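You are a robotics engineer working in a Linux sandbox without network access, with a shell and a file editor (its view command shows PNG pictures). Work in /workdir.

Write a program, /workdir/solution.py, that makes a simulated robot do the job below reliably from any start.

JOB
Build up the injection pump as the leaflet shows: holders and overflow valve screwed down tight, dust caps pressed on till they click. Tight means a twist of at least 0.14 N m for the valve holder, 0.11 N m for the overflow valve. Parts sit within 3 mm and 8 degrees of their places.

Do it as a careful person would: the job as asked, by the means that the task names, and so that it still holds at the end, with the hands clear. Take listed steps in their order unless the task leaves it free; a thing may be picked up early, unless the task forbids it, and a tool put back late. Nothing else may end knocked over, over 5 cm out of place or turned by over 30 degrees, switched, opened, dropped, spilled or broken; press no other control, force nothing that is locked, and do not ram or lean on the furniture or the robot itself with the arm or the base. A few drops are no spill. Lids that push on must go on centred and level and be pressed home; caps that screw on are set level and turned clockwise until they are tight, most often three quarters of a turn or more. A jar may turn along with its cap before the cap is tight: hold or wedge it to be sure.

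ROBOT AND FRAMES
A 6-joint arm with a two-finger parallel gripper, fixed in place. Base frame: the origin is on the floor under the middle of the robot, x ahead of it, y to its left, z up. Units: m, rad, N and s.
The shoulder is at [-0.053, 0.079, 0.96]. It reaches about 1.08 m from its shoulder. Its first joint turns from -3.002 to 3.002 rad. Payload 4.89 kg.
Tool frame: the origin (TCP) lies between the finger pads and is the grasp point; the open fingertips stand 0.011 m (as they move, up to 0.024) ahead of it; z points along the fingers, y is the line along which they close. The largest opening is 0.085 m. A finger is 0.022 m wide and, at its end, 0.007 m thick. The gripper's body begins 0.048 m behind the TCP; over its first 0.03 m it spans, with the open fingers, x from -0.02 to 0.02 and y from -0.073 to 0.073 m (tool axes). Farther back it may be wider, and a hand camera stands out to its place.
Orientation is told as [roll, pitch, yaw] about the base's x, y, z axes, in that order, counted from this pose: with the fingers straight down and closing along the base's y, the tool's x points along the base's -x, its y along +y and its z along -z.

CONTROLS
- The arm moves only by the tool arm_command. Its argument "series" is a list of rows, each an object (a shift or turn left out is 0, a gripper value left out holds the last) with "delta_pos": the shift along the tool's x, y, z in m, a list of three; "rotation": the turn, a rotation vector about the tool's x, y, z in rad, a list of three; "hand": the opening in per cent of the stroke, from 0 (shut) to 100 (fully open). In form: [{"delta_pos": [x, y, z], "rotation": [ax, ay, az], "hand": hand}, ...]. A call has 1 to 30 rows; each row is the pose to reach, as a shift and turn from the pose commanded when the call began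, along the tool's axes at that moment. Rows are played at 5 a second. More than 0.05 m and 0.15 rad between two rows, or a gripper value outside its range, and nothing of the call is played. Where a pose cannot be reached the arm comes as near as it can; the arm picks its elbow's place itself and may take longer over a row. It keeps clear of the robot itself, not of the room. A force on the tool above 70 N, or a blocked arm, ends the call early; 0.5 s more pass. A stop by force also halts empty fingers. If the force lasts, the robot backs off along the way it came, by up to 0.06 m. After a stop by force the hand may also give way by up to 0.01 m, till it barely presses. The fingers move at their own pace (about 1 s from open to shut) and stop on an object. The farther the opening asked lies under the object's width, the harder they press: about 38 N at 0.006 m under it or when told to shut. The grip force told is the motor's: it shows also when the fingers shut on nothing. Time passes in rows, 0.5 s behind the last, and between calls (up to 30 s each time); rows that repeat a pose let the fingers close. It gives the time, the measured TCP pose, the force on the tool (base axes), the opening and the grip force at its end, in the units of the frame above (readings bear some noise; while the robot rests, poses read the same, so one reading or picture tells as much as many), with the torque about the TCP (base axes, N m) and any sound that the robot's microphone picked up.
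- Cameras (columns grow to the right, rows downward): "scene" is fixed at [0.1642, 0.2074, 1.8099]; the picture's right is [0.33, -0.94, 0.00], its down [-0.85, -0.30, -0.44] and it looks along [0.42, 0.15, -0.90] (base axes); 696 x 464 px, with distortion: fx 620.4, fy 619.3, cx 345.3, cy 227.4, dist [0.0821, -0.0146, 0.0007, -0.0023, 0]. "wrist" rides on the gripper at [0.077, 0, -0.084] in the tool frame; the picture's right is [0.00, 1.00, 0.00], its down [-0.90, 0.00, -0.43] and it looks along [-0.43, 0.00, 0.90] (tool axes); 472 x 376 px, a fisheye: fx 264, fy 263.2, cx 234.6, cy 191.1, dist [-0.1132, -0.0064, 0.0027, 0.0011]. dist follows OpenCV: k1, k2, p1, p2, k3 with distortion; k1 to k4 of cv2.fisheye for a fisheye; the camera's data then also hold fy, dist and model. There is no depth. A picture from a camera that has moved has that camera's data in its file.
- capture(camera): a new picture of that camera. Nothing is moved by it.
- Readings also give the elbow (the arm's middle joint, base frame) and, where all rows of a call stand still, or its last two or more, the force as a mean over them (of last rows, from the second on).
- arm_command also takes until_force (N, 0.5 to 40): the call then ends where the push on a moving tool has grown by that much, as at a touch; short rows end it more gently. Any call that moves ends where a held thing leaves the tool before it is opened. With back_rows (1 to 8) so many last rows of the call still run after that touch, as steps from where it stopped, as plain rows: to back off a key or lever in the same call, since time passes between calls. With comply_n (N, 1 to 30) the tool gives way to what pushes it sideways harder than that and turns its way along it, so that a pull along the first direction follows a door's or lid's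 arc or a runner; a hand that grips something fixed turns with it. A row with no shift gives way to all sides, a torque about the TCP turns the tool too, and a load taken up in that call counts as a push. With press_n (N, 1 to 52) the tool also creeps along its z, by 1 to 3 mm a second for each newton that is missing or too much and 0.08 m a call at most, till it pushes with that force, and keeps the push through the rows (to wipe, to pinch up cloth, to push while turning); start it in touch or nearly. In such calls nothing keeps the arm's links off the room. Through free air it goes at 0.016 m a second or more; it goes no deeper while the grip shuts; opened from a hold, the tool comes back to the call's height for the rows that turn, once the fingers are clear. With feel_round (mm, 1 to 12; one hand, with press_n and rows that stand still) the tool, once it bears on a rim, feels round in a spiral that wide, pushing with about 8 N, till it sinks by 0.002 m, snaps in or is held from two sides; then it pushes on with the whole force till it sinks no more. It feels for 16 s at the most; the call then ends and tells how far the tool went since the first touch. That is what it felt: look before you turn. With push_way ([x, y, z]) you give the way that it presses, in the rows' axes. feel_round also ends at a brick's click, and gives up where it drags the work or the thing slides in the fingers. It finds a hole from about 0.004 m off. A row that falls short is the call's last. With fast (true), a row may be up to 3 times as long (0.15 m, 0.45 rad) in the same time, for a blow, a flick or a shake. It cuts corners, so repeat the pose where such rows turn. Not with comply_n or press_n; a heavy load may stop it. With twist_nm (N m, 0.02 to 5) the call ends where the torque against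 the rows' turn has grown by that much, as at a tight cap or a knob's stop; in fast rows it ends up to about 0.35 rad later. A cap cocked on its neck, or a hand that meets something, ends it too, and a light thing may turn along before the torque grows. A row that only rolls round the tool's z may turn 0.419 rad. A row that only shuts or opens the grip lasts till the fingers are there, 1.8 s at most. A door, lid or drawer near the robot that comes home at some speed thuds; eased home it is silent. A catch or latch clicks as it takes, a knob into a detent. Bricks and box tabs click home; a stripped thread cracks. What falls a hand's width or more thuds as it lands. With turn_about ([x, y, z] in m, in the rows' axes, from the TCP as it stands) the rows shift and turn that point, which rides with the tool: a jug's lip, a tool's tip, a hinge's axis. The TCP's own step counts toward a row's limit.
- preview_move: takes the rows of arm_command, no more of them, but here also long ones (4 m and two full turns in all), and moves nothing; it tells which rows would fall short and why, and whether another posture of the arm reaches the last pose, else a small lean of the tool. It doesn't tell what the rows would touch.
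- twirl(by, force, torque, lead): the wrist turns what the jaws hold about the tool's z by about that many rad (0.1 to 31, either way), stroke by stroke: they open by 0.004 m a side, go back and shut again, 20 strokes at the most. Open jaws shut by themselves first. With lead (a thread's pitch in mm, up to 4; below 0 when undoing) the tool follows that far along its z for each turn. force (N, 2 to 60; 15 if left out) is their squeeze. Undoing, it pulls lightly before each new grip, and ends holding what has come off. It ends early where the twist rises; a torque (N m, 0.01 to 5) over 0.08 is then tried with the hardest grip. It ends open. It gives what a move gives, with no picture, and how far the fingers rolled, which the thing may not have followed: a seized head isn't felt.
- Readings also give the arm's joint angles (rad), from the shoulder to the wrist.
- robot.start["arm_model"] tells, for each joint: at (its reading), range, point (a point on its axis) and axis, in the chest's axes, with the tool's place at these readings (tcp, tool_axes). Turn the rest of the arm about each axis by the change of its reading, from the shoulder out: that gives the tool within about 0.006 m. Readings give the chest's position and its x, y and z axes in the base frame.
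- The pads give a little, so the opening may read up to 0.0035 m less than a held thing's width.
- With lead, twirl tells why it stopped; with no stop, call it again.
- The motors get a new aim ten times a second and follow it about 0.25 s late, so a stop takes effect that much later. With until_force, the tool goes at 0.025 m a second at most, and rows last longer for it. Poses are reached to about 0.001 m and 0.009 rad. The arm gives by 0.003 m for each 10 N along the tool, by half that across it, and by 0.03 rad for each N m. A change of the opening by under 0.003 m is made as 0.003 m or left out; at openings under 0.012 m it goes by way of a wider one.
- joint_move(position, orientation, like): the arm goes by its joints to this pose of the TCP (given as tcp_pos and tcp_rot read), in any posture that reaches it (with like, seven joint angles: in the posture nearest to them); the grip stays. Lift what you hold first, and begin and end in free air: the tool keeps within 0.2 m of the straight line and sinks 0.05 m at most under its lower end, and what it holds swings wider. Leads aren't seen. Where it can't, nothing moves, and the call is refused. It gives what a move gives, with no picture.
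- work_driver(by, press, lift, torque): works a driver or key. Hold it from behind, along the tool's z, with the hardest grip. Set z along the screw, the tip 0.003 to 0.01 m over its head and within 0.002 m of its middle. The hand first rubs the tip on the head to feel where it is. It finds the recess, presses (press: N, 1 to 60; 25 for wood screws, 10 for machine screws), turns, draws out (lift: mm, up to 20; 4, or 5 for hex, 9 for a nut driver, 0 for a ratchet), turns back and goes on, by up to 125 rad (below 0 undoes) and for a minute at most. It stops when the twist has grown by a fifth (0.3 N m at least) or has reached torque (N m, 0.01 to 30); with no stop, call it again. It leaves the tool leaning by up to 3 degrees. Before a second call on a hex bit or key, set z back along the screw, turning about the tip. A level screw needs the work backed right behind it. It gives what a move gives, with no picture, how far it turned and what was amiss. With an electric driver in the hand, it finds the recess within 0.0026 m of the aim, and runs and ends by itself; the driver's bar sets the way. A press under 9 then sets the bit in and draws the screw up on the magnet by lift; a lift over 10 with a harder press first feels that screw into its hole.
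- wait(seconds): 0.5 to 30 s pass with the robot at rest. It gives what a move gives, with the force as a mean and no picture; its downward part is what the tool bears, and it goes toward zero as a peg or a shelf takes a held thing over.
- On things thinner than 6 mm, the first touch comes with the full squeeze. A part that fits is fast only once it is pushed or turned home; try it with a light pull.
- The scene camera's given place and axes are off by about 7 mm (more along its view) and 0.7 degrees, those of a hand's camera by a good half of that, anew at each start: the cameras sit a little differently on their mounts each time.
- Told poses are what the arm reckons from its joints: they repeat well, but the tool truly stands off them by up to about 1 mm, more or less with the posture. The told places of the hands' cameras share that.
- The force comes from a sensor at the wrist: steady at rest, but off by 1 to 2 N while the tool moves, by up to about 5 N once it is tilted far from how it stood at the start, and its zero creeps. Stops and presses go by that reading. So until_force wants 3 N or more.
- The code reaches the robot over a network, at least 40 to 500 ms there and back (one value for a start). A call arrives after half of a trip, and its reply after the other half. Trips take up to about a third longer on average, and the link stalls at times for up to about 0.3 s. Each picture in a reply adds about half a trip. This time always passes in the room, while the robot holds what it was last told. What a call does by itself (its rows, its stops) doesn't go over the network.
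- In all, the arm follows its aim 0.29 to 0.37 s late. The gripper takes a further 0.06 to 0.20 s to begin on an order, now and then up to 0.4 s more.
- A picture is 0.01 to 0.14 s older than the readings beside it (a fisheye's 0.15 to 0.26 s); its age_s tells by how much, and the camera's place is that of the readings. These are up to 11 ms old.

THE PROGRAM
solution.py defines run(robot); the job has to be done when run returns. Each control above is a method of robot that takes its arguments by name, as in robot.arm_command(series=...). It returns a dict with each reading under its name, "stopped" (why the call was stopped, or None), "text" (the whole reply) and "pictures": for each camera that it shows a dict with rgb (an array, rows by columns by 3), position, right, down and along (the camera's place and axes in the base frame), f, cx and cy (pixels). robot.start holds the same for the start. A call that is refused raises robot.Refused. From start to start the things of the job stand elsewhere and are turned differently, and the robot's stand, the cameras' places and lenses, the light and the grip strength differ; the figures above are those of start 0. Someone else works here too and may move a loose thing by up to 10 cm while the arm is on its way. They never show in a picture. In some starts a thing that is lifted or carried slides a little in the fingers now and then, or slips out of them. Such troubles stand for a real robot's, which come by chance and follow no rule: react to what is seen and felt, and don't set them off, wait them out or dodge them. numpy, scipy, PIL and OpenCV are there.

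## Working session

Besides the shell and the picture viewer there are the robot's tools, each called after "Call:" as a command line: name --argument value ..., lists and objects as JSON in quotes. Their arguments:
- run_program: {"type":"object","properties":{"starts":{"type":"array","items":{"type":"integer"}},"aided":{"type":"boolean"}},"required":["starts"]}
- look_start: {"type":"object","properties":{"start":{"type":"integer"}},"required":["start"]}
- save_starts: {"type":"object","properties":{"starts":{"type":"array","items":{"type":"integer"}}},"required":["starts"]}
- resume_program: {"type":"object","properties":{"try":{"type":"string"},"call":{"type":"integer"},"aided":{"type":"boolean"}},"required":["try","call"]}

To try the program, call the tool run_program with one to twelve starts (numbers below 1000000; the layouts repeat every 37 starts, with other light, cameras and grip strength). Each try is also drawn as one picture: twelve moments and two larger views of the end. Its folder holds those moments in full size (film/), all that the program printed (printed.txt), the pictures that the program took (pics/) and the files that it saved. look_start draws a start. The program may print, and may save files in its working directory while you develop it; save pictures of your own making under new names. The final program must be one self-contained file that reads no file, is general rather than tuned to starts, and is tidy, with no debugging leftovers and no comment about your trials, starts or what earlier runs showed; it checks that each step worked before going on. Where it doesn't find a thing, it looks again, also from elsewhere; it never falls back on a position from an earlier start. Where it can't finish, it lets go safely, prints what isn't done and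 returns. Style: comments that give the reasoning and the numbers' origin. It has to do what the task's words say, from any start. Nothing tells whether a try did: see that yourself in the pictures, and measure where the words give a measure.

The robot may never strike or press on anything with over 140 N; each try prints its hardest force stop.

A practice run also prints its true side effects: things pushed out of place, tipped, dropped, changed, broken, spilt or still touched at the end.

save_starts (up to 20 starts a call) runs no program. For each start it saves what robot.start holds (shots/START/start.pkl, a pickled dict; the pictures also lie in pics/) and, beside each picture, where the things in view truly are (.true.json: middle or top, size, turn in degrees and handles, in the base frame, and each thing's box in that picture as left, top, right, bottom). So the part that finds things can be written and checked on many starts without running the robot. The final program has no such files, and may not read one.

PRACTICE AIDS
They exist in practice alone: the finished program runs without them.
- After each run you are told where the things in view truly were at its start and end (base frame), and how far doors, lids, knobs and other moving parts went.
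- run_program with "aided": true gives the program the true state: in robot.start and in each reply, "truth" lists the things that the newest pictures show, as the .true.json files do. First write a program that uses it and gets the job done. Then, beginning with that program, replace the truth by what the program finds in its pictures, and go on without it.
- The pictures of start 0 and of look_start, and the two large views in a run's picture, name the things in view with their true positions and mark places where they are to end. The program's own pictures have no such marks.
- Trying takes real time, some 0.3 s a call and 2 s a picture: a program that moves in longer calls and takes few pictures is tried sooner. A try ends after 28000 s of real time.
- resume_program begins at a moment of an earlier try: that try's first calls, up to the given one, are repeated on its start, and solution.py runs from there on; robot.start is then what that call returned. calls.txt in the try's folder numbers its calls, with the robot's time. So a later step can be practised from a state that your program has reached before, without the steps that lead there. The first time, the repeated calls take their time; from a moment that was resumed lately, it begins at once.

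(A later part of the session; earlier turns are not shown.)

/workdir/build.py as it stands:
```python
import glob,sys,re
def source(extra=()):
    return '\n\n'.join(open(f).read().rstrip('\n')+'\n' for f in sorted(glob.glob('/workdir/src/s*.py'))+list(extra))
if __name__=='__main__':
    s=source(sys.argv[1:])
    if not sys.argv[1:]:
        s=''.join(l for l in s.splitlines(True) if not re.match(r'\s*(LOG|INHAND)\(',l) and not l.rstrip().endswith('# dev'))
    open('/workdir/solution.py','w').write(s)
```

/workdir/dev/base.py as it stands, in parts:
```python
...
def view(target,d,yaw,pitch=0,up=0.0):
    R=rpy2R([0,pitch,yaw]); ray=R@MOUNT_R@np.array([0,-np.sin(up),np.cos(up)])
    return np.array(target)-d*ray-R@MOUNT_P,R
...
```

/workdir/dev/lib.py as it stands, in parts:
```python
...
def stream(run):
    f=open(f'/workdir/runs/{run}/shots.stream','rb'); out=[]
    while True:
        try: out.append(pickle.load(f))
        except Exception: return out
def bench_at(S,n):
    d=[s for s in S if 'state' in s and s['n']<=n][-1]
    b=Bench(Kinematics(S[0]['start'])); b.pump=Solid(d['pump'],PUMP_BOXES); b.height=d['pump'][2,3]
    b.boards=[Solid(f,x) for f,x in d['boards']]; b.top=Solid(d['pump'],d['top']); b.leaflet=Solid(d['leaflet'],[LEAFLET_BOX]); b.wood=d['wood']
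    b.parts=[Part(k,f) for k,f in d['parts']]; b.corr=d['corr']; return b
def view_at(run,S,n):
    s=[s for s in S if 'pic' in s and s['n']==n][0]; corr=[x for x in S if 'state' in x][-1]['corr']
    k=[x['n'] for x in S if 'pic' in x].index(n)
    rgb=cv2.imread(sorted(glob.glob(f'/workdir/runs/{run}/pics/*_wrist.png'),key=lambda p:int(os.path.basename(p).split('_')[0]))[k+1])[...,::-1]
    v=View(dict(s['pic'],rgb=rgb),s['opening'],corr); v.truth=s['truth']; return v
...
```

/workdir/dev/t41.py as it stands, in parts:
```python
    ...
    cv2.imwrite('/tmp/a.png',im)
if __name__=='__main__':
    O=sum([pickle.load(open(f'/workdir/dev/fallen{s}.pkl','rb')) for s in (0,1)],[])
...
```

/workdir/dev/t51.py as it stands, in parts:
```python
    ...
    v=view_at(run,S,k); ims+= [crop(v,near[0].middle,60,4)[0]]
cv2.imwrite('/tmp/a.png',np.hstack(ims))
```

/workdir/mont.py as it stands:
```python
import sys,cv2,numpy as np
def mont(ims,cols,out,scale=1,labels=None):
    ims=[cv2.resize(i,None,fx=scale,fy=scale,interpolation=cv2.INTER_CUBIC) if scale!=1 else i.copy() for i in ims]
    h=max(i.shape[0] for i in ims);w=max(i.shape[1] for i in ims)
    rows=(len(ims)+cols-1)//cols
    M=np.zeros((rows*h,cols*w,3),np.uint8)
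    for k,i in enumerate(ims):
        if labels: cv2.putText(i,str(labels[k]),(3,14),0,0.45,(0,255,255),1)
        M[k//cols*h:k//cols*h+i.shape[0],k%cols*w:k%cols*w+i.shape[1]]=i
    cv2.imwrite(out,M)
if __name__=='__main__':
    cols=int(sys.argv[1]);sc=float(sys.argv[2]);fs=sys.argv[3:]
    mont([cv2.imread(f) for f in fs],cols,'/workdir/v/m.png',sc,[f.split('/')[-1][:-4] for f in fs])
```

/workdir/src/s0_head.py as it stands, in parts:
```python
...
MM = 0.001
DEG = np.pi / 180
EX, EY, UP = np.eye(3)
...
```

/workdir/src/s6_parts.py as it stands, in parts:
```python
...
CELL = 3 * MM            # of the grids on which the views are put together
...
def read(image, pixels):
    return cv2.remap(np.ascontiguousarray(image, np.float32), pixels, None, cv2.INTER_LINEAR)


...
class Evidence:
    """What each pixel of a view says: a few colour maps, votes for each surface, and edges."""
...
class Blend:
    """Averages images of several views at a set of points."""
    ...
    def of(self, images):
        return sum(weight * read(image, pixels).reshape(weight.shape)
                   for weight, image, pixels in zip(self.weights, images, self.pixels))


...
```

```bash
cd /workdir && cat > dev/slipstats.py <<'E'
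import glob,re,collections,sys
N=collections.Counter(); Sl=collections.Counter(); NS=collections.Counter(); per={}
for f in sorted(glob.glob('/workdir/runs/0*/log.txt')):
    r=f.split('/')[-2]
    if not int(sys.argv[1])<=int(r[:3]) or int(r[:3]) in (15,16,18,19): continue
    key=None; tilt=None; ev=[]; keys=[]
    for l in open(f):
        if l.startswith('# inspected'): tilt=int(re.search(r'tilt (\d+)',l)[1])
        if l.startswith('# grip'):
            w=l.split(); kind=w[2]; width=float(re.findall(r'\] ([\d.]+) [\d.]+ \[',l)[0])
            typ='mount' if 'True' in l else 'end' if width in (46,38,30,21) else 'upright' if tilt<10 else ('lay' if abs(float(re.search(r'\[(.*?)\]',l)[1].split()[2]))>0.97 else 'stand')
            if keys and keys[-1]==(kind,'lay') and typ=='lay' and len(keys)>2 and keys[-2]==keys[-1]: key=(kind,'loop')
            else: key=(kind,typ); keys.append(key)
            N[key]+=1
        if l.startswith('# TROUBLE') and ('slipped' in l or 'left the tool' in l): Sl[key]+=1; ev.append(key[0][0]+key[1][0])
    per[r]=ev
    if ev: NS.update(keys)
for k in sorted(N): print(k,N[k],'in slip starts',NS[k],'slips',Sl[k])
print(len(per),'runs;',' | '.join(f'{r[9:]}:{",".join(e)}' for r,e in per.items() if e))
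E
python3 dev/slipstats.py 11; grep -n '^#' runs/017_start89/log.txt | grep -B3 TROUBLE | grep -v 'has_moved\|^--' | cut -c1-130
```

```text
('cap', 'lay') 7 in slip starts 1 slips 0
('cap', 'mount') 243 in slip starts 71 slips 1
('cap', 'stand') 18 in slip starts 4 slips 0
('cap', 'upright') 8 in slip starts 1 slips 0
('holder', 'end') 28 in slip starts 11 slips 0
('holder', 'lay') 20 in slip starts 8 slips 0
('holder', 'mount') 225 in slip starts 74 slips 7
('holder', 'stand') 243 in slip starts 81 slips 4
('overflow', 'end') 6 in slip starts 4 slips 1
('overflow', 'lay') 7 in slip starts 4 slips 0
('overflow', 'mount') 57 in slip starts 20 slips 3
('overflow', 'stand') 62 in slip starts 22 slips 2
('spring', 'end') 1 in slip starts 1 slips 0
('spring', 'lay') 1 in slip starts 0 slips 0
('spring', 'mount') 228 in slip starts 69 slips 1
('spring', 'stand') 8 in slip starts 2 slips 0
('spring', 'upright') 38 in slip starts 12 slips 1
('valve', 'end') 1 in slip starts 1 slips 0
('valve', 'lay') 20 in slip starts 12 slips 2
('valve', 'loop') 81 in slip starts 0 slips 2
('valve', 'mount') 249 in slip starts 86 slips 6
('valve', 'stand') 29 in slip starts 21 slips 3
('valve', 'upright') 30 in slip starts 7 slips 1
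62 runs; 9:hm | 41:hm | 42:vm,om | 49:vm | 55:hm | 60:hs | 62:hs | 73:vm,hm,os | 65:vm,vl,vs | 66:vm,su | 67:hm,hm | 68:os | 70:vu | 77:om | 79:oe | 82:vl | 85:sm,cm | 87:hs | 89:vl,vs,vl,vs | 120:vm | 91:hm,hs,om
112:# inspected valve [0.8582 0.477  0.7473] tilt 90
113:# grip valve 9.6 [-0.1305 -0.     -0.9914] [ 0.1195 -0.0525 -0.9914] 14.8 26.8 [0. 0. 1.]
122:# TROUBLE the arm did not get to its goal (stopped in row 1: the held thing left the tool; the commanded pose is now the measu
178:# inspected valve [0.6401 0.2418 0.7466] tilt 90
179:# grip valve 8.9 [-0.6088  0.     -0.7934] [ 0.6852  0.3999 -0.6088] 14.8 26.8 [0. 0. 1.]
188:# TROUBLE the delivery valve slipped out of the fingers
400:# inspected valve [0.6392 0.2408 0.7464] tilt 90
401:# grip valve 9.1 [-0.  0. -1.] [-0.  0. -1.] 14.8 26.8 [0. 0. 1.]
409:# TROUBLE the delivery valve slipped out of the fingers
423:# inspected valve [0.6752 0.2621 0.7469] tilt 90
424:# grip valve 12.5 [-0.3827  0.     -0.9239] [ 0.3284  0.2306 -0.916 ] 14.8 26.8 [0. 0. 1.]
432:# TROUBLE the delivery valve slipped out of the fingers
```

```bash
cd /workdir && for n in 122 188 409 432; do sed -n "$((n-4)),$((n))p" runs/017_start89/log.txt | sed 's/tcp_rot=\[[^]]*\]//; s/clock=[0-9.]*//; s/; the commanded pose is now the measured one//' | cut -c1-210; echo; done; grep -n '^# grip valve\|MOUNTED valve' runs/017_start89/log.txt | cut -c1-120
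```

```text
99 [311] arm_command [(22, None), 5.0] ->  tcp_pos=[0.8494, 0.4809, 0.7687]  contact_force=[0.0, -0.4, -0.3] opening=0.0267 gripper_force=0.1
100 [312] arm_command [(1, 8.8)] ->  tcp_pos=[0.8496, 0.481, 0.7689]  contact_force=[0.5, -0.3, 0.7] opening=0.0149 gripper_force=19.2
101 [314] arm_command [(3, None)] ->  tcp_pos=[0.8495, 0.4811, 0.8035]  contact_force=[0.8, -0.2, 0.0] opening=0.0149 gripper_force=0.1
102 [315] arm_command [(20, None)] -> stopped=stopped in row 1: the held thing left the tool  tcp_pos=[0.8495, 0.4809, 0.8059]  contact_force=[0.4, 0.1, -0.1] opening=0.0089 gripper_force=0.1
# TROUBLE the arm did not get to its goal (stopped in row 1: the held thing left the tool)

# has_moved valve known 0.97 here 0.73 max 0.73 [0. 0. 0.]
150 [436] arm_command [(22, None), 5.0] ->  tcp_pos=[0.6303, 0.2358, 0.7635]  contact_force=[1.3, -0.6, 0.8] opening=0.0267 gripper_force=0.0
151 [438] arm_command [(1, 8.8)] ->  tcp_pos=[0.6302, 0.2357, 0.7638]  contact_force=[1.4, -0.9, 2.9] opening=0.0149 gripper_force=17.3
152 [439] arm_command [(3, None)] -> stopped=stopped in row 3: the held thing left the tool  tcp_pos=[0.6297, 0.2368, 0.7984]  contact_force=[1.5, -0.7, -1.0] opening=0.0089 gripper_force=0.1
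# TROUBLE the delivery valve slipped out of the fingers

# has_moved valve known 1.00 here 0.64 max 0.64 [0. 0. 0.]
318 [767] arm_command [(22, None), 5.0] ->  tcp_pos=[0.6467, 0.2431, 0.7655]  contact_force=[0.3, 0.0, 1.6] opening=0.0267 gripper_force=0.0
319 [769] arm_command [(1, 8.8)] ->  tcp_pos=[0.6467, 0.2431, 0.7656]  contact_force=[0.0, 0.1, 1.3] opening=0.0149 gripper_force=18.6
320 [770] arm_command [(3, None)] -> stopped=stopped in row 3: the held thing left the tool  tcp_pos=[0.6462, 0.2429, 0.8014]  contact_force=[-0.4, -0.3, -0.2] opening=0.0089 gripper_force=0.1
# TROUBLE the delivery valve slipped out of the fingers

# has_moved valve known 1.00 here 0.56 max 0.56 [0. 0. 0.]
335 [798] arm_command [(22, None), 5.0] ->  tcp_pos=[0.6654, 0.2538, 0.7685]  contact_force=[0.3, -0.3, 0.7] opening=0.0267 gripper_force=0.0
336 [799] arm_command [(1, 8.8)] ->  tcp_pos=[0.6653, 0.2538, 0.7685]  contact_force=[0.5, -0.1, 1.0] opening=0.0149 gripper_force=16.9
337 [801] arm_command [(3, None)] -> stopped=stopped in row 3: the held thing left the tool  tcp_pos=[0.6649, 0.2536, 0.8038]  contact_force=[0.0, -0.2, 0.2] opening=0.0084 gripper_force=0.0
# TROUBLE the delivery valve slipped out of the fingers

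50:# grip valve 0.0 True [ 0.  0. -1.] 6.6 18.6 [0. 0. 1.]
73:# MOUNTED valve 0 clock 125.4
82:# grip valve 0.0 True [ 0.  0. -1.] 6.6 18.6 [0. 0. 1.]
104:# MOUNTED valve 1 clock 175.6
113:# grip valve 9.6 [-0.1305 -0.     -0.9914] [ 0.1195 -0.0525 -0.9914] 14.8 26.8 [0. 0. 1.]
137:# grip valve 17.0 [-0. -0. -1.] [ 0.0087  0.1734 -0.9848] 30.0 35.0 [0. 0. 1.]
158:# grip valve 9.2 [-0.  0. -1.] [-0.  0. -1.] 14.8 26.8 [0. 0. 1.]
179:# grip valve 8.9 [-0.6088  0.     -0.7934] [ 0.6852  0.3999 -0.6088] 14.8 26.8 [0. 0. 1.]
203:# grip valve 9.9 [-0.2588  0.     -0.9659] [ 0.2462 -0.08   -0.9659] 14.8 26.8 [0. 0. 1.]
224:# grip valve 8.8 [-0.6088  0.     -0.7934] [ 0.3999  0.6852 -0.6088] 14.8 26.8 [0. 0. 1.]
245:# grip valve 0.0 True [ 0.  0. -1.] 6.6 18.6 [0. 0. 1.]
266:# MOUNTED valve 2 clock 449.9
275:# grip valve 9.1 [-0.  0. -1.] [-0.  0. -1.] 14.8 26.8 [0. 0. 1.]
296:# grip valve 9.1 [-0.  0. -1.] [-0.  0. -1.] 14.8 26.8 [0. 0. 1.]
317:# grip valve 9.1 [-0.  0. -1.] [-0.  0. -1.] 14.8 26.8 [0. 0. 1.]
338:# grip valve 9.1 [-0.  0. -1.] [-0.  0. -1.] 14.8 26.8 [0. 0. 1.]
359:# grip valve 9.1 [-0.  0. -1.] [-0.  0. -1.] 14.8 26.8 [0. 0. 1.]
380:# grip valve 9.1 [-0.  0. -1.] [-0.  0. -1.] 14.8 26.8 [0. 0. 1.]
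401:# grip valve 9.1 [-0.  0. -1.] [-0.  0. -1.] 14.8 26.8 [0. 0. 1.]
424:# grip valve 12.5 [-0.3827  0.     -0.9239] [ 0.3284  0.2306 -0.916 ] 14.8 26.8 [0. 0. 1.]
447:# grip valve 10.4 [-0.6088  0.     -0.7934] [ 0.2826  0.7413 -0.6088] 14.8 26.8 [0. 0. 1.]
469:# grip valve 0.0 True [ 0.  0. -1.] 6.6 18.6 [0. 0. 1.]
489:# MOUNTED valve 3 clock 807.3
```

```bash
cd /workdir && for s in 93 96 94; do echo == $s; grep -n '^#' runs/020_start$s/log.txt | grep -v 'loose\|hollow' | grep -B3 -A2 'TROUBLE' | cut -c1-125; done; grep -B3 'did not close\|did not get down' runs/020_start9[346]/log.txt | grep 'arm_command' | sed 's/tcp_rot=\[[^]]*\]//; s/clock=[0-9.]*//' | cut -c10-220
```

```text
== 93
668:# inspected cap [0.5617 0.2985 0.7483] tilt 0
669:# grip cap 0.0 True [ 0.  0. -1.] 17.0 29.0 [0. 0. 1.]
673:# has_moved cap known 1.00 here 1.12 max 1.12 [0. 0. 0.]
678:# TROUBLE the fingers did not close on the dust cap
688:# inspected cap [ 0.5519 -0.2193  0.7483] tilt 0
689:# grip cap 0.0 True [ 0.  0. -1.] 17.0 29.0 [0. 0. 1.]
--
757:# press 32 True
762:# top cap 2 39.5 want 39.4 bias 0.1
764:# MOUNTED cap 2 clock 1662.1
777:# TROUBLE the dust cap is no longer where it was
787:# inspected cap [0.5794 0.2209 0.7483] tilt 0
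788:# grip cap 0.0 True [ 0.  0. -1.] 17.0 29.0 [0. 0. 1.]
== 96
701:# inspected cap [ 0.5898 -0.1148  0.7583] tilt 0
702:# grip cap 0.0 True [ 0.  0. -1.] 17.0 29.0 [0. 0. 1.]
706:# has_moved cap known 1.00 here 0.92 max 0.92 [0. 0. 0.]
711:# TROUBLE the fingers did not close on the dust cap
721:# inspected cap [ 0.6342 -0.2013  0.7486] tilt 0
722:# grip cap 0.0 True [ 0.  0. -1.] 17.0 29.0 [0. 0. 1.]
--
792:# press 32 True
797:# top cap 2 39.5 want 39.4 bias -0.1
799:# MOUNTED cap 2 clock 1738.4
812:# TROUBLE the dust cap is no longer where it was
822:# inspected cap [ 0.6078 -0.0435  0.7581] tilt 0
823:# grip cap 0.0 True [ 0.  0. -1.] 17.0 29.0 [0. 0. 1.]
== 94
605:# inspected cap [0.6162 0.1941 0.7484] tilt 0
606:# grip cap 0.0 True [ 0.  0. -1.] 17.0 29.0 [0. 0. 1.]
610:# has_moved cap known 1.00 here 1.14 max 1.14 [0.  0.5 0. ]
613:# TROUBLE the fingers did not get down to the dust cap
623:# inspected cap [0.5668 0.0538 0.7484] tilt 0
624:# grip cap 4.2 [ 0.1305  0.     -0.9914] [-0.1294  0.017  -0.9914] 17.0 29.0 [0. 0. 1.]
628:# has_moved cap known 1.00 here 1.02 max 1.15 [ 3.5 -0.5  0. ]
629:# TROUBLE the dust cap has moved
639:# inspected cap [ 0.5297 -0.0184  0.7484] tilt 0
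640:# grip cap 0.0 True [ 0.  0. -1.] 17.0 29.0 [0. 0. 1.]
--
723:# inspected cap [0.6165 0.1943 0.7484] tilt 0
724:# grip cap 0.1 True [ 0.  0. -1.] 17.0 29.0 [0. 0. 1.]
728:# has_moved cap known 1.00 here 1.13 max 1.13 [-0.5  0.5  0. ]
731:# TROUBLE the fingers did not get down to the dust cap
741:# inspected cap [0.5673 0.0531 0.7484] tilt 0
742:# grip cap 4.9 [ 0.5    0.    -0.866] [-0.4957  0.0653 -0.866 ] 17.0 29.0 [0. 0. 1.]
746:# has_moved cap known 1.00 here 1.19 max 1.19 [0.  0.5 0. ]
749:# TROUBLE the fingers did not get down to the dust cap
759:# inspected cap [0.5674 0.0532 0.7484] tilt 0
760:# grip cap 6.1 [-0.5    0.    -0.866] [ 0.4957 -0.0653 -0.866 ] 17.0 29.0 [0. 0. 1.]
764:# has_moved cap known 1.00 here 0.71 max 1.01 [ 8. -1.  0.]
765:# TROUBLE the dust cap has moved
775:# inspected cap [0.6162 0.1944 0.7484] tilt 0
776:# grip cap 0.1 True [ 0.  0. -1.] 17.0 29.0 [0. 0. 1.]
780:# has_moved cap known 1.00 here 1.13 max 1.13 [0. 0. 0.]
783:# TROUBLE the fingers did not get down to the dust cap
826:# inspected cap [0.6163 0.1947 0.7484] tilt 0
827:# grip cap 0.2 True [ 0.  0. -1.] 17.0 29.0 [0. 0. 1.]
start93/log.txt-522 [2557] arm_command [(1, 11.0)] ->  tcp_pos=[0.5615, 0.2985, 0.7691]  contact_force=[-0.6, 0.2, 0.0] opening=0.0108 gripper_force=0.1
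start93/log.txt-523 [2558] arm_command [(1, 29.0)] ->  tcp_pos=[0.5615, 0.2985, 0.7691]  contact_force=[-0.7, 0.5, 0.0] opening=0.0288 gripper_force=0.0
start93/log.txt-524 [2559] arm_command [(2, None)] ->  tcp_pos=[0.5617, 0.2985, 0.8093]  contact_force=[-0.8, 0.6, -1.1] opening=0.0288 gripper_force=0.1
start94/log.txt-474 [2437] arm_command [(23, None), 5.0] -> stopped=stopped in row 22: FORCE  tcp_pos=[0.6158, 0.1945, 0.7737]  contact_force=[-0.7, 0.2, 2.0] opening=0.03 gripper_force=0.4
start94/log.txt-475 [2440] arm_command [(2, None)] ->  tcp_pos=[0.6158, 0.1944, 0.8141]  contact_force=[-1.0, 0.2, 0.2] opening=0.03 gripper_force=0.0
start94/log.txt-557 [2722] arm_command [(22, None), 5.0] -> stopped=stopped in row 22: FORCE  tcp_pos=[0.6166, 0.194, 0.7734]  contact_force=[-1.0, 0.5, 1.8] opening=0.03 gripper_force=0.0
start94/log.txt-558 [2724] arm_command [(2, None)] ->  tcp_pos=[0.6166, 0.194, 0.8133]  contact_force=[-1.3, -0.1, 0.5] opening=0.03 gripper_force=0.1
start94/log.txt-569 [2772] arm_command [(22, None), 5.0] -> stopped=stopped in row 20: FORCE  tcp_pos=[0.5682, 0.0533, 0.7758]  contact_force=[-0.6, 0.0, 1.6] opening=0.03 gripper_force=0.0
start94/log.txt-570 [2774] arm_command [(2, None)] ->  tcp_pos=[0.5684, 0.0533, 0.8163]  contact_force=[-0.6, 0.4, 0.3] opening=0.03 gripper_force=0.0
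start94/log.txt-591 [2846] arm_command [(22, None), 5.0] -> stopped=stopped in row 22: FORCE  tcp_pos=[0.6165, 0.1943, 0.7735]  contact_force=[-1.4, -0.1, 2.0] opening=0.03 gripper_force=0.2
start94/log.txt-592 [2848] arm_command [(2, None)] ->  tcp_pos=[0.6164, 0.1941, 0.8135]  contact_force=[-1.2, 0.1, 0.6] opening=0.03 gripper_force=0.0
start96/log.txt-548 [2785] arm_command [(1, 11.0)] ->  tcp_pos=[0.59, -0.1146, 0.7795]  contact_force=[-0.2, 0.3, 0.5] opening=0.0107 gripper_force=0.1
start96/log.txt-549 [2787] arm_command [(1, 29.0)] ->  tcp_pos=[0.59, -0.1146, 0.7795]  contact_force=[-0.2, 0.1, 0.4] opening=0.0288 gripper_force=0.1
start96/log.txt-550 [2788] arm_command [(2, None)] ->  tcp_pos=[0.5903, -0.1145, 0.8195]  contact_force=[-0.4, 0.3, 0.0] opening=0.0288 gripper_force=0.1
```

```bash
cd /workdir && export OMP_NUM_THREADS=1 OPENBLAS_NUM_THREADS=1 && sed -n '/^def fit_board/,/^def find_top_and/p' src/s6_parts.py; sed -n 1,135p src/s6_parts.py; cat > dev/t59.py <<'E'
exec(open('/workdir/dev/lib.py').read())
for r in sorted(os.listdir('/workdir/runs')):
    if os.path.exists(f'/workdir/runs/{r}/shots.stream') and int(r[:3]) in (11,12,13,14,17,20):
        st=[s for s in stream(r) if 'state' in s]
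        if len(st[0]['boards'])!=2 or r in('020_start94','013_start57'):
            for d in (st[0],st[-1]): print(r,d['n'],[(f[:3,3].round(3),round(np.arctan2(*f[1::-1,0])/DEG),len(x)) for f,x in d['boards']])
E
python3 dev/t59.py
```

```text
def fit_board(boxes, evidence, frame, steps):
    """Move a board's outline onto the border of the blue; gives it and the share that agrees."""
    _, length, _, width, _, height = np.array(boxes[0]) * MM
    share = np.linspace(-0.9, 0.9, 16)[:, None]
    sides = [(EX * length, EY * width), (EY * width, EX * length)]
    rim = np.vstack([sign * out + share * along for out, along in sides for sign in (1, -1)])
    outward = np.repeat([EX, -EX, EY, -EY], len(share), 0)
    worth = np.array([one.worth(moved(frame, rim + height * UP)) ** 2 for one in evidence])
    weights = worth / (worth.sum(0) + 0.01)

    def frame_at(x):
        return frame @ pose([x[0], x[1], 0], turn(x[2] * UP))

    def contrast(x):
        board, total = frame_at(x), 0
        for one, weight in zip(evidence, weights):
            if weight.max() > 0.03:
                # Where the camera sees a side of the board, the blue ends at its foot.
                facing = np.sum((moved(inverse(board), one.view.eye) - rim) * outward, 1) > 0
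                border = rim + ~facing[:, None] * height * UP
                blue = one.at(one.blue, moved(board, border + aside * outward))
                total += weight @ (blue[:3] - blue[3:]).mean(0)
        return total / (weights.sum() + 1e-9)

    aside = np.array([-1, -2.5, -6, 1, 2.5, 6])[:, None, None] * MM
    x, agreement = climb(contrast, np.zeros(3), steps)
    return Solid(frame_at(x), boxes), agreement


def find_boards(evidence, bench, grid):
    """Boards are blue patches of the right size; their rings tell which way round they lie."""
    blue = Blend(evidence, grid + 10 * MM * UP).of([one.blue for one in evidence])
    patches = cv2.morphologyEx(np.uint8(blue > 0.5), cv2.MORPH_OPEN, disc(3))
    boards = []
    for outline in cv2.findContours(patches, cv2.RETR_EXTERNAL, cv2.CHAIN_APPROX_NONE)[0]:
        points = np.float32(grid[outline[:, 0, 1], outline[:, 0, 0], :2])
        middle, size, angle = cv2.minAreaRect(points)
        if not 0.015 < np.prod(size) < 0.05:
            continue
        frame = pose([*middle, bench.height], turn((angle + 90 * (size[1] > size[0])) * DEG * UP))
        board, agreement = max((fit_board(boxes, evidence, frame, [4 * MM, 4 * MM, 0.03])
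                                for boxes in BOARDS), key=lambda fit: fit[1])
        rings = np.vstack([box_points(*box.ravel() / MM, 2) for box in board.boxes[1:]])
        ways = [board.frame, board.frame @ pose(rotation=turn(np.pi * UP))]
        edges = [one.edges.sum(0) * (one.blue > 0.5) for one in evidence]
        board.frame = max(ways, key=lambda way: Blend(evidence, moved(way, rings)).of(edges).mean())
        if agreement > 0.4:
            boards.append(board)
    return boards


def find_top_and_leaflet(evidence, bench, grid):
# ---------------------------------------------------------------------------------------------
# Finding the loose things. Every pixel is given shares of a few shades; a part is found where
# the drawing of its model covers the shades that its surfaces have.
# ---------------------------------------------------------------------------------------------

# Mean and spread of log brightness, log red/green and log blue/green. They count from the
# bench's wood in the same picture, which takes out the exposure and the colour cast.
SHADES = {"wood":   (-0.2, 0.5, 0.02, 0.07, -0.02, 0.11),
          "shadow": (-1.3, 0.6, 0.12, 0.11, -0.18, 0.2),
          "blue":   (-0.7, 0.8, -1.0, 0.25, 1.5, 0.35),
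          "pink":   (-0.9, 0.8, 1.1, 0.4, 0.3, 0.15),
          "red":    (-1.6, 0.9, 2.6, 0.5, 0.25, 0.3),
          "green":  (-1.4, 0.9, -1.7, 0.55, -0.6, 0.5),
          "yellow": (-1.1, 1.0, 0.25, 0.25, -1.5, 0.45),
          "glint":  (1.05, 0.3, -0.2, 0.13, -0.3, 0.45),
          "grey":   (-0.3, 1.1, -0.28, 0.09, 0.52, 0.14),
          "dark":   (-3.0, 0.7, -0.2, 0.2, 0.45, 0.35)}
# How much each shade speaks for or against a surface. Polished steel mirrors what it stands on,
# and the bench shows through a spring.
#                       wood shadow blue  pink  red   green yellow glint grey  dark
SURFACES = {"red":    (-1.0, -1.0, -1.0, 1.0, 1.0, -1.0, -1.0, -1.0, -0.5, 0.3),
            "green":  (-0.5, -0.5, -0.5, -0.5, -0.5, 1.0, -0.5, -0.5, -0.5, 0.0),
            "brass":  (-1.0, -0.3, -1.0, -0.5, -1.0, -1.0, 1.0, 1.0, 0.1, 0.1),
            "steel":  (-1.0, -0.3, -0.7, -0.7, -1.0, -1.0, -0.3, 0.8, 1.0, 0.6),
            "black":  (-1.0, -0.3, -1.0, -0.7, -1.0, -1.0, -0.5, 0.3, 0.7, 1.0),
            "mirror": (-0.2, 0.4, -0.2, -0.2, -0.5, -0.5, -0.2, 0.8, 0.9, 0.6)}
# The surface by which parts are first noticed; the plain ones come last.
MARKS = {"brass": ["holder"], "red": ["cap"], "green": ["spring"], "steel": ["overflow", "valve"]}
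CELL = 3 * MM            # of the grids on which the views are put together


def tones_of(view):
    red, green, blue = np.moveaxis(np.log(view.light + 0.004), -1, 0)
    return np.stack([(red + green + blue) / 3, red - green, blue - green], -1)


def wood_colour(views, pump):
    """The colour of the bench in front of the pump, most of which is bare."""
    strip = moved(pump.frame, box_points(-150, 150, -170, -80, 0, 0, 6))
    found = []
    for view in views:
        pixels = view.project(strip)
        u, v = pixels[view.shows(pixels) & ~view.hidden(strip, [pump])].astype(int).T
        found.append(tones_of(view)[v, u, 1:])
    return np.median(np.vstack(found), 0)


def read(image, pixels):
    return cv2.remap(np.ascontiguousarray(image, np.float32), pixels, None, cv2.INTER_LINEAR)


def disc(radius):
    return cv2.getStructuringElement(cv2.MORPH_ELLIPSE, (2 * int(radius) + 1,) * 2)


class Evidence:
    """What each pixel of a view says: a few colour maps, votes for each surface, and edges."""

    def __init__(self, view, bench):
        self.view = view
        tones = tones_of(view)
        wooden = np.abs(tones[..., 1:] - bench.wood).max(-1) < 0.12
        tones -= np.median(tones[wooden], 0) if wooden.sum() > 500 else [-1.2, *bench.wood]
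        table = np.array(list(SHADES.values()), np.float32)
        apart = np.square((tones[..., None, :] - table[:, ::2]) / table[:, 1::2]).sum(-1)
        shares = (1 + apart / 8) ** -5.5 / table[:, 1::2].prod(1)      # bells with wide skirts
        shares /= shares.sum(-1, keepdims=True) + 0.02
        shade = dict(zip(SHADES, np.moveaxis(shares, -1, 0)))
        self.blue, self.bluish = np.float16(shade["blue"]), np.float16(tones[..., 2])

        pixels = np.stack(np.meshgrid(*map(np.arange, view.rgb.shape[1::-1])), -1)
        rays = view.rays(pixels)

        def reach(solid, skin=1.5 * MM):
            return solid.reach(view.eye, rays, skin) if solid else np.full(wooden.shape, np.inf)

        plate, brass, steel = (reach(Solid(bench.pump.frame, boxes))
                               for boxes in ([FOOT_PLATE], PUMP_BRASS, PUMP_STEEL))
        seen = view.shows(pixels) & np.isinf(reach(hand_solid(view.tool, view.opening)))
        self.known = seen & np.isinf(np.minimum(brass, steel))
        # Down to this height a ray is not stopped by the hand or the pump.
        drop = np.minimum(steel, 2) * np.minimum(rays[..., 2], 0)
        self.lowest = np.float32(np.where(seen, view.eye[2] + drop, 9))
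        if bench.top:
            seen &= reach(bench.leaflet, 8 * MM) >= steel
            self.known &= seen & np.isfinite(reach(bench.top, -2 * MM))

        self.votes = np.float16(shares @ np.array(list(SURFACES.values())).T)
        self.votes[..., 0] -= 1.3 * shade["pink"] * np.isfinite(plate)
        self.votes *= self.known[..., None]
        # Against the pump or the floor only the three strong colours tell.
        for index, name in enumerate(("red", "green", "yellow")):
            self.votes[..., index] += shade[name] * (seen & ~self.known & np.isinf(brass))

        # Edges across and down the picture, scaled so that any clear edge peaks near 1.
        soft = cv2.GaussianBlur(view.light, (0, 0), 0.7)
        slopes = np.abs(np.gradient(soft, axis=(1, 0))).sum(-1)
        scale = cv2.dilate(np.hypot(*slopes), disc(2)) + 0.06 * soft.sum(-1) + 0.005
        self.edges = np.float16((slopes / scale - 0.2) * self.known)

    def spend(self, part):
        """Pixels that belong to one part can speak for no other."""
        mask = np.zeros(self.known.shape, np.uint8)
        for rim in self.view.project(moved(part.frame, rims_of(part.kind))):
            cv2.fillConvexPoly(mask, cv2.convexHull(np.int32(rim * 16)), 1, shift=4)
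        inside = cv2.dilate(mask, disc(1)) > 0
        self.votes[inside] = np.minimum(self.votes[inside], 0)

    def pixels(self, points):
        return np.float32(self.view.project(points)).reshape(-1, points.shape[-2], 2)

    def at(self, image, points):
        return read(image, self.pixels(points)).reshape(points.shape[:-1])

    def worth(self, points):
        """How well the view shows the points: near and steep views count most."""
        way, pixels = self.view.eye - points, self.pixels(points)
        lowest = cv2.remap(self.lowest, pixels, None, cv2.INTER_NEAREST, borderValue=9)
        clear = lowest.reshape(way.shape[:-1]) < points[..., 2] + 12 * MM
        return clear * (0.2 * np.maximum(way[..., 2], 0) / np.sum(way ** 2, -1)) ** 2


class Blend:
    """Averages images of several views at a set of points."""

    def __init__(self, evidence, points):
        self.pixels = [one.pixels(points) for one in evidence]
        self.worth = np.array([np.float32(one.worth(points)) for one in evidence])
        self.weights = self.worth ** 2 / (np.sum(self.worth ** 2, 0) + 1e-9)

    def of(self, images):
        return sum(weight * read(image, pixels).reshape(weight.shape)
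                   for weight, image, pixels in zip(self.weights, images, self.pixels))


013_start57 40 [(array([0.812, 0.542, 0.739]), -90, 9), (array([0.636, 0.024, 0.739]), -94, 6)]
013_start57 584 [(array([0.812, 0.542, 0.739]), -90, 9), (array([0.636, 0.024, 0.739]), -94, 6)]
020_start94 40 [(array([0.812, 0.543, 0.74 ]), -90, 9), (array([0.636, 0.025, 0.74 ]), -94, 6)]
020_start94 662 [(array([0.812, 0.542, 0.74 ]), -90, 9), (array([0.629, 0.042, 0.74 ]), -93, 6)]
```

```bash
cd /workdir && export OMP_NUM_THREADS=1 OPENBLAS_NUM_THREADS=1 && cat > dev/t60.py <<'E'
exec(open('/workdir/dev/lib.py').read())
def first_survey(run):
    S=stream(run); n=[s['n'] for s in S if 'state' in s][0]; b=bench_at(S,n)
    views=[view_at(run,S,s['n']) for s in S if 'pic' in s and s['n']<=n]
    old=b.boards; top=b.top; b.top=None
    ev=[Evidence(v,b) for v in views]
    ticks=np.meshgrid(np.arange(-.72,.72,CELL),np.arange(-.36,.36,CELL),0)
    grid=np.stack(ticks,-1)[:,:,0]@b.pump.frame[:3,:3].T+[*b.pump.frame[:2,3],b.height]
    return b,ev,grid,old
if __name__=='__main__':
    b,ev,grid,old=first_survey('020_start94')
    bl=Blend(ev,grid+10*MM*UP); blue=bl.of([o.blue for o in ev])
    rgb=np.stack([bl.of([np.float32(o.view.rgb[...,c]) for o in ev]) for c in (2,1,0)],-1)
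    im=np.vstack([np.uint8(rgb[:130][::-1]),np.uint8(np.repeat(blue[:130][::-1,:,None],3,2)*255)])
    cv2.imwrite('/tmp/a.png',cv2.resize(im[:,60:440],None,fx=3,fy=3))
E
python3 dev/t60.py
```

```text
(no output)
```

View /tmp/a.png

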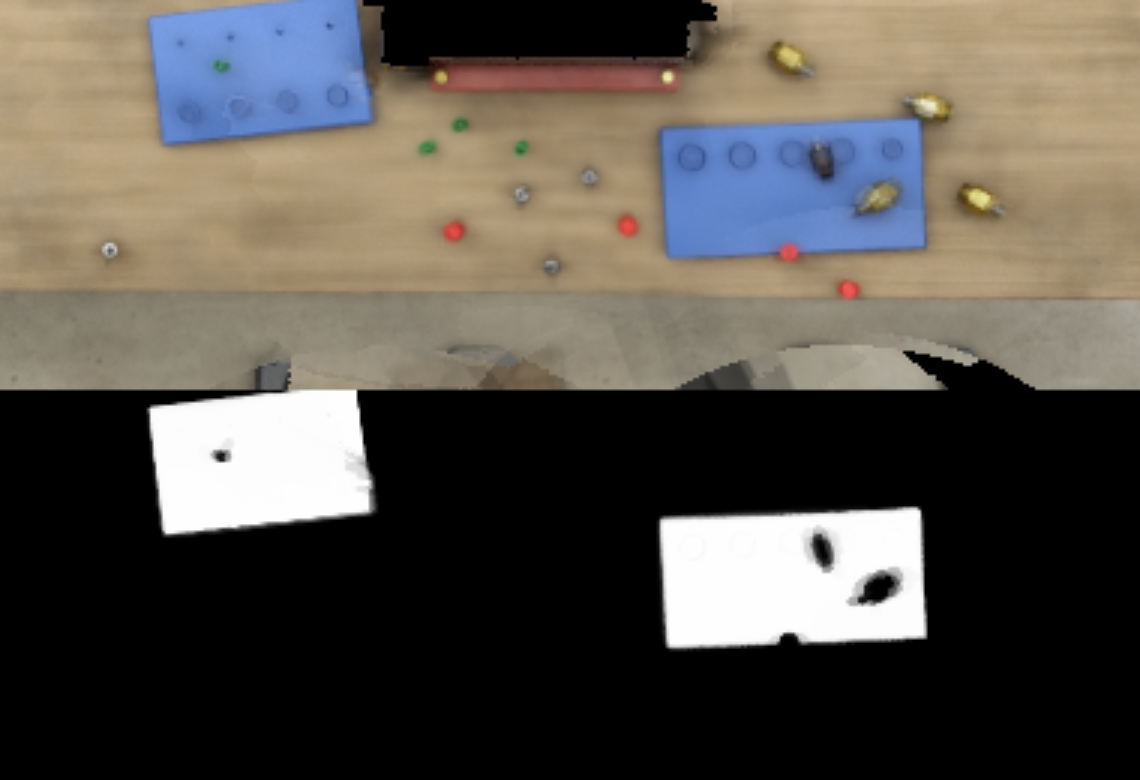

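```bash
cd /workdir && grep -n '^#' runs/020_start94/log.txt | grep 'grip\|inspected' | sed -n '17,44p' | cut -c1-125; echo; grep -H '^# grip' runs/020*/log.txt | python3 -c "
import sys,re
for l in sys.stdin:
    w,o=map(float,re.findall(r'\] ([\d.]+) ([\d.]+) \[',l)[0])
    if o-w>13: print(l[5:150].strip())"
```

```text
285:# inspected spring [0.8175 0.5808 0.7614] tilt 0
286:# grip spring 3.1 [-0.2588  0.     -0.9659] [ 0.2241  0.1294 -0.9659] 10.5 22.5 [0. 0. 1.]
306:# inspected spring [0.7034 0.362  0.7504] tilt 0
307:# grip spring 0.0 True [ 0.  0. -1.] 10.5 22.5 [0. 0. 1.]
335:# inspected holder [0.7621 0.012  0.7513] tilt 90
336:# grip holder 4.9 [ 0.7934  0.     -0.6088] [ 0.382   0.474  -0.7934] 27.7 39.7 [0. 0. 1.]
356:# inspected holder [ 0.7834 -0.0085  0.7629] tilt 0
357:# grip holder 0.0 True [ 0.  0. -1.] 24.0 36.0 [0. 0. 1.]
390:# inspected holder [ 0.6142 -0.0534  0.7613] tilt 90
391:# grip holder 4.9 [ 0.7934  0.     -0.6088] [ 0.3003 -0.5296 -0.7934] 27.7 39.7 [0. 0. 1.]
411:# inspected holder [ 0.7633 -0.0066  0.7629] tilt 0
412:# grip holder 0.0 True [ 0.  0. -1.] 24.0 36.0 [0. 0. 1.]
445:# inspected holder [ 0.7028 -0.1157  0.7518] tilt 90
446:# grip holder 10.9 [ 0.7071 -0.     -0.7071] [-0.3006 -0.64   -0.7071] 27.7 32.7 [0. 0. 1.]
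466:# inspected holder [ 0.7631 -0.0064  0.7629] tilt 0
467:# grip holder 0.0 True [ 0.  0. -1.] 24.0 36.0 [0. 0. 1.]
497:# inspected holder [ 0.6019 -0.1598  0.7517] tilt 90
498:# grip holder 4.8 [-0.7071 -0.     -0.7071] [ 0.4084  0.5772 -0.7071] 27.7 39.7 [0. 0. 1.]
518:# inspected holder [ 0.7629 -0.0062  0.7629] tilt 0
519:# grip holder 0.1 True [ 0.  0. -1.] 24.0 36.0 [0. 0. 1.]
549:# inspected overflow [ 0.66   -0.0063  0.7589] tilt 90
550:# grip overflow 10.9 [-0.7071 -0.     -0.7071] [-0.6945 -0.133  -0.7071] 21.9 73.9 [0. 0. 1.]
570:# inspected overflow [0.6891 0.2033 0.7589] tilt 0
571:# grip overflow 0.1 True [ 0.  0. -1.] 19.0 31.0 [0. 0. 1.]
605:# inspected cap [0.6162 0.1941 0.7484] tilt 0
606:# grip cap 0.0 True [ 0.  0. -1.] 17.0 29.0 [0. 0. 1.]
623:# inspected cap [0.5668 0.0538 0.7484] tilt 0
624:# grip cap 4.2 [ 0.1305  0.     -0.9914] [-0.1294  0.017  -0.9914] 17.0 29.0 [0. 0. 1.]

020_start94/log.txt:# grip overflow 10.9 [-0.7071 -0.     -0.7071] [-0.6945 -0.133  -0.7071] 21.9 73.9 [0. 0. 1.]
020_start97/log.txt:# grip holder 9.0 [ 0.866  0.    -0.5  ] [-0.1305  0.4827 -0.866 ] 27.7 59.7 [0. 0. 1.]
```

```bash
cd /workdir && sed -n 554,560p runs/020_start94/log.txt | sed 's/tcp_rot=\[[^]]*\]//; s/clock=[0-9.]*//' | cut -c1-200; grep -A1 'inspected overflow' runs/013_start57/log.txt | cut -c1-130; grep -A12 '27.7 59.7' runs/020_start97/log.txt | sed 's/tcp_rot=\[[^]]*\]//; s/clock=[0-9.]*//' | cut -c1-170 | sed -n '5,9p'
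```

```text
# has_moved overflow known 1.00 here 0.55 max 0.55 [0.  0.5 0. ]
432 [2208] arm_command [(22, None), 5.0] ->  tcp_pos=[0.6625, 0.0145, 0.7769]  contact_force=[-0.4, 0.9, 0.7] opening=0.0735 gripper_force=0.1
433 [2213] arm_command [(1, 13.0)] ->  tcp_pos=[0.6637, 0.0132, 0.7802]  contact_force=[0.3, -3.0, 8.8] opening=0.022 gripper_force=37.2
434 [2216] arm_command [(3, None)] ->  tcp_pos=[0.6624, 0.0136, 0.8119]  contact_force=[-0.3, 0.8, 0.0] opening=0.022 gripper_force=37.0
435 [2224] arm_command [(15, None)] ->  tcp_pos=[0.6678, 0.2039, 0.8107]  contact_force=[-1.0, -1.2, 0.4] opening=0.022 gripper_force=36.9
436 [2231] arm_command [(25, None), 4.0] -> stopped=stopped in row 20: FORCE  tcp_pos=[0.6684, 0.2036, 0.7694]  contact_force=[-1.4, -0.8, 1.8] opening=0.022 gripper_force=37.0
# put down at 4.1
# inspected overflow [ 0.6601 -0.0065  0.7584] tilt 90
# grip overflow 11.1 [ 0.  0. -1.] [ 0.  0. -1.] 21.9 33.9 [0. 0. 1.]
--
# inspected overflow [0.6848 0.2038 0.7486] tilt 90
# grip overflow 5.1 [ 0.866 -0.    -0.5  ] [ 0.4318  0.252  -0.866 ] 21.9 33.9 [0. 0. 1.]
--
# inspected overflow [0.6939 0.2835 0.7584] tilt 0
# grip overflow 0.0 True [ 0.  0. -1.] 19.0 31.0 [0. 0. 1.]
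272 [862] capture ['wrist'] -> 
# has_moved holder known 1.00 here 0.72 max 0.72 [0.  0.5 0. ]
273 [869] arm_command [(23, None), 5.0] ->  tcp_pos=[0.5656, 0.3503, 0.7686]  contact_force=[-1.2, -0.3, 0.4] opening=0.0597 gripper_force=0.1
274 [872] arm_command [(1, 18.0)] ->  tcp_pos=[0.565, 0.3511, 0.768]  contact_force=[-1.3, -0.5, -0.2] opening=0.0277 gripper_force=34.6
275 [875] arm_command [(3, None)] ->  tcp_pos=[0.5647, 0.3511, 0.8033]  contact_force=[-1.2, -0.5, -1.1] opening=0.0277 gripper_force=34.6
```

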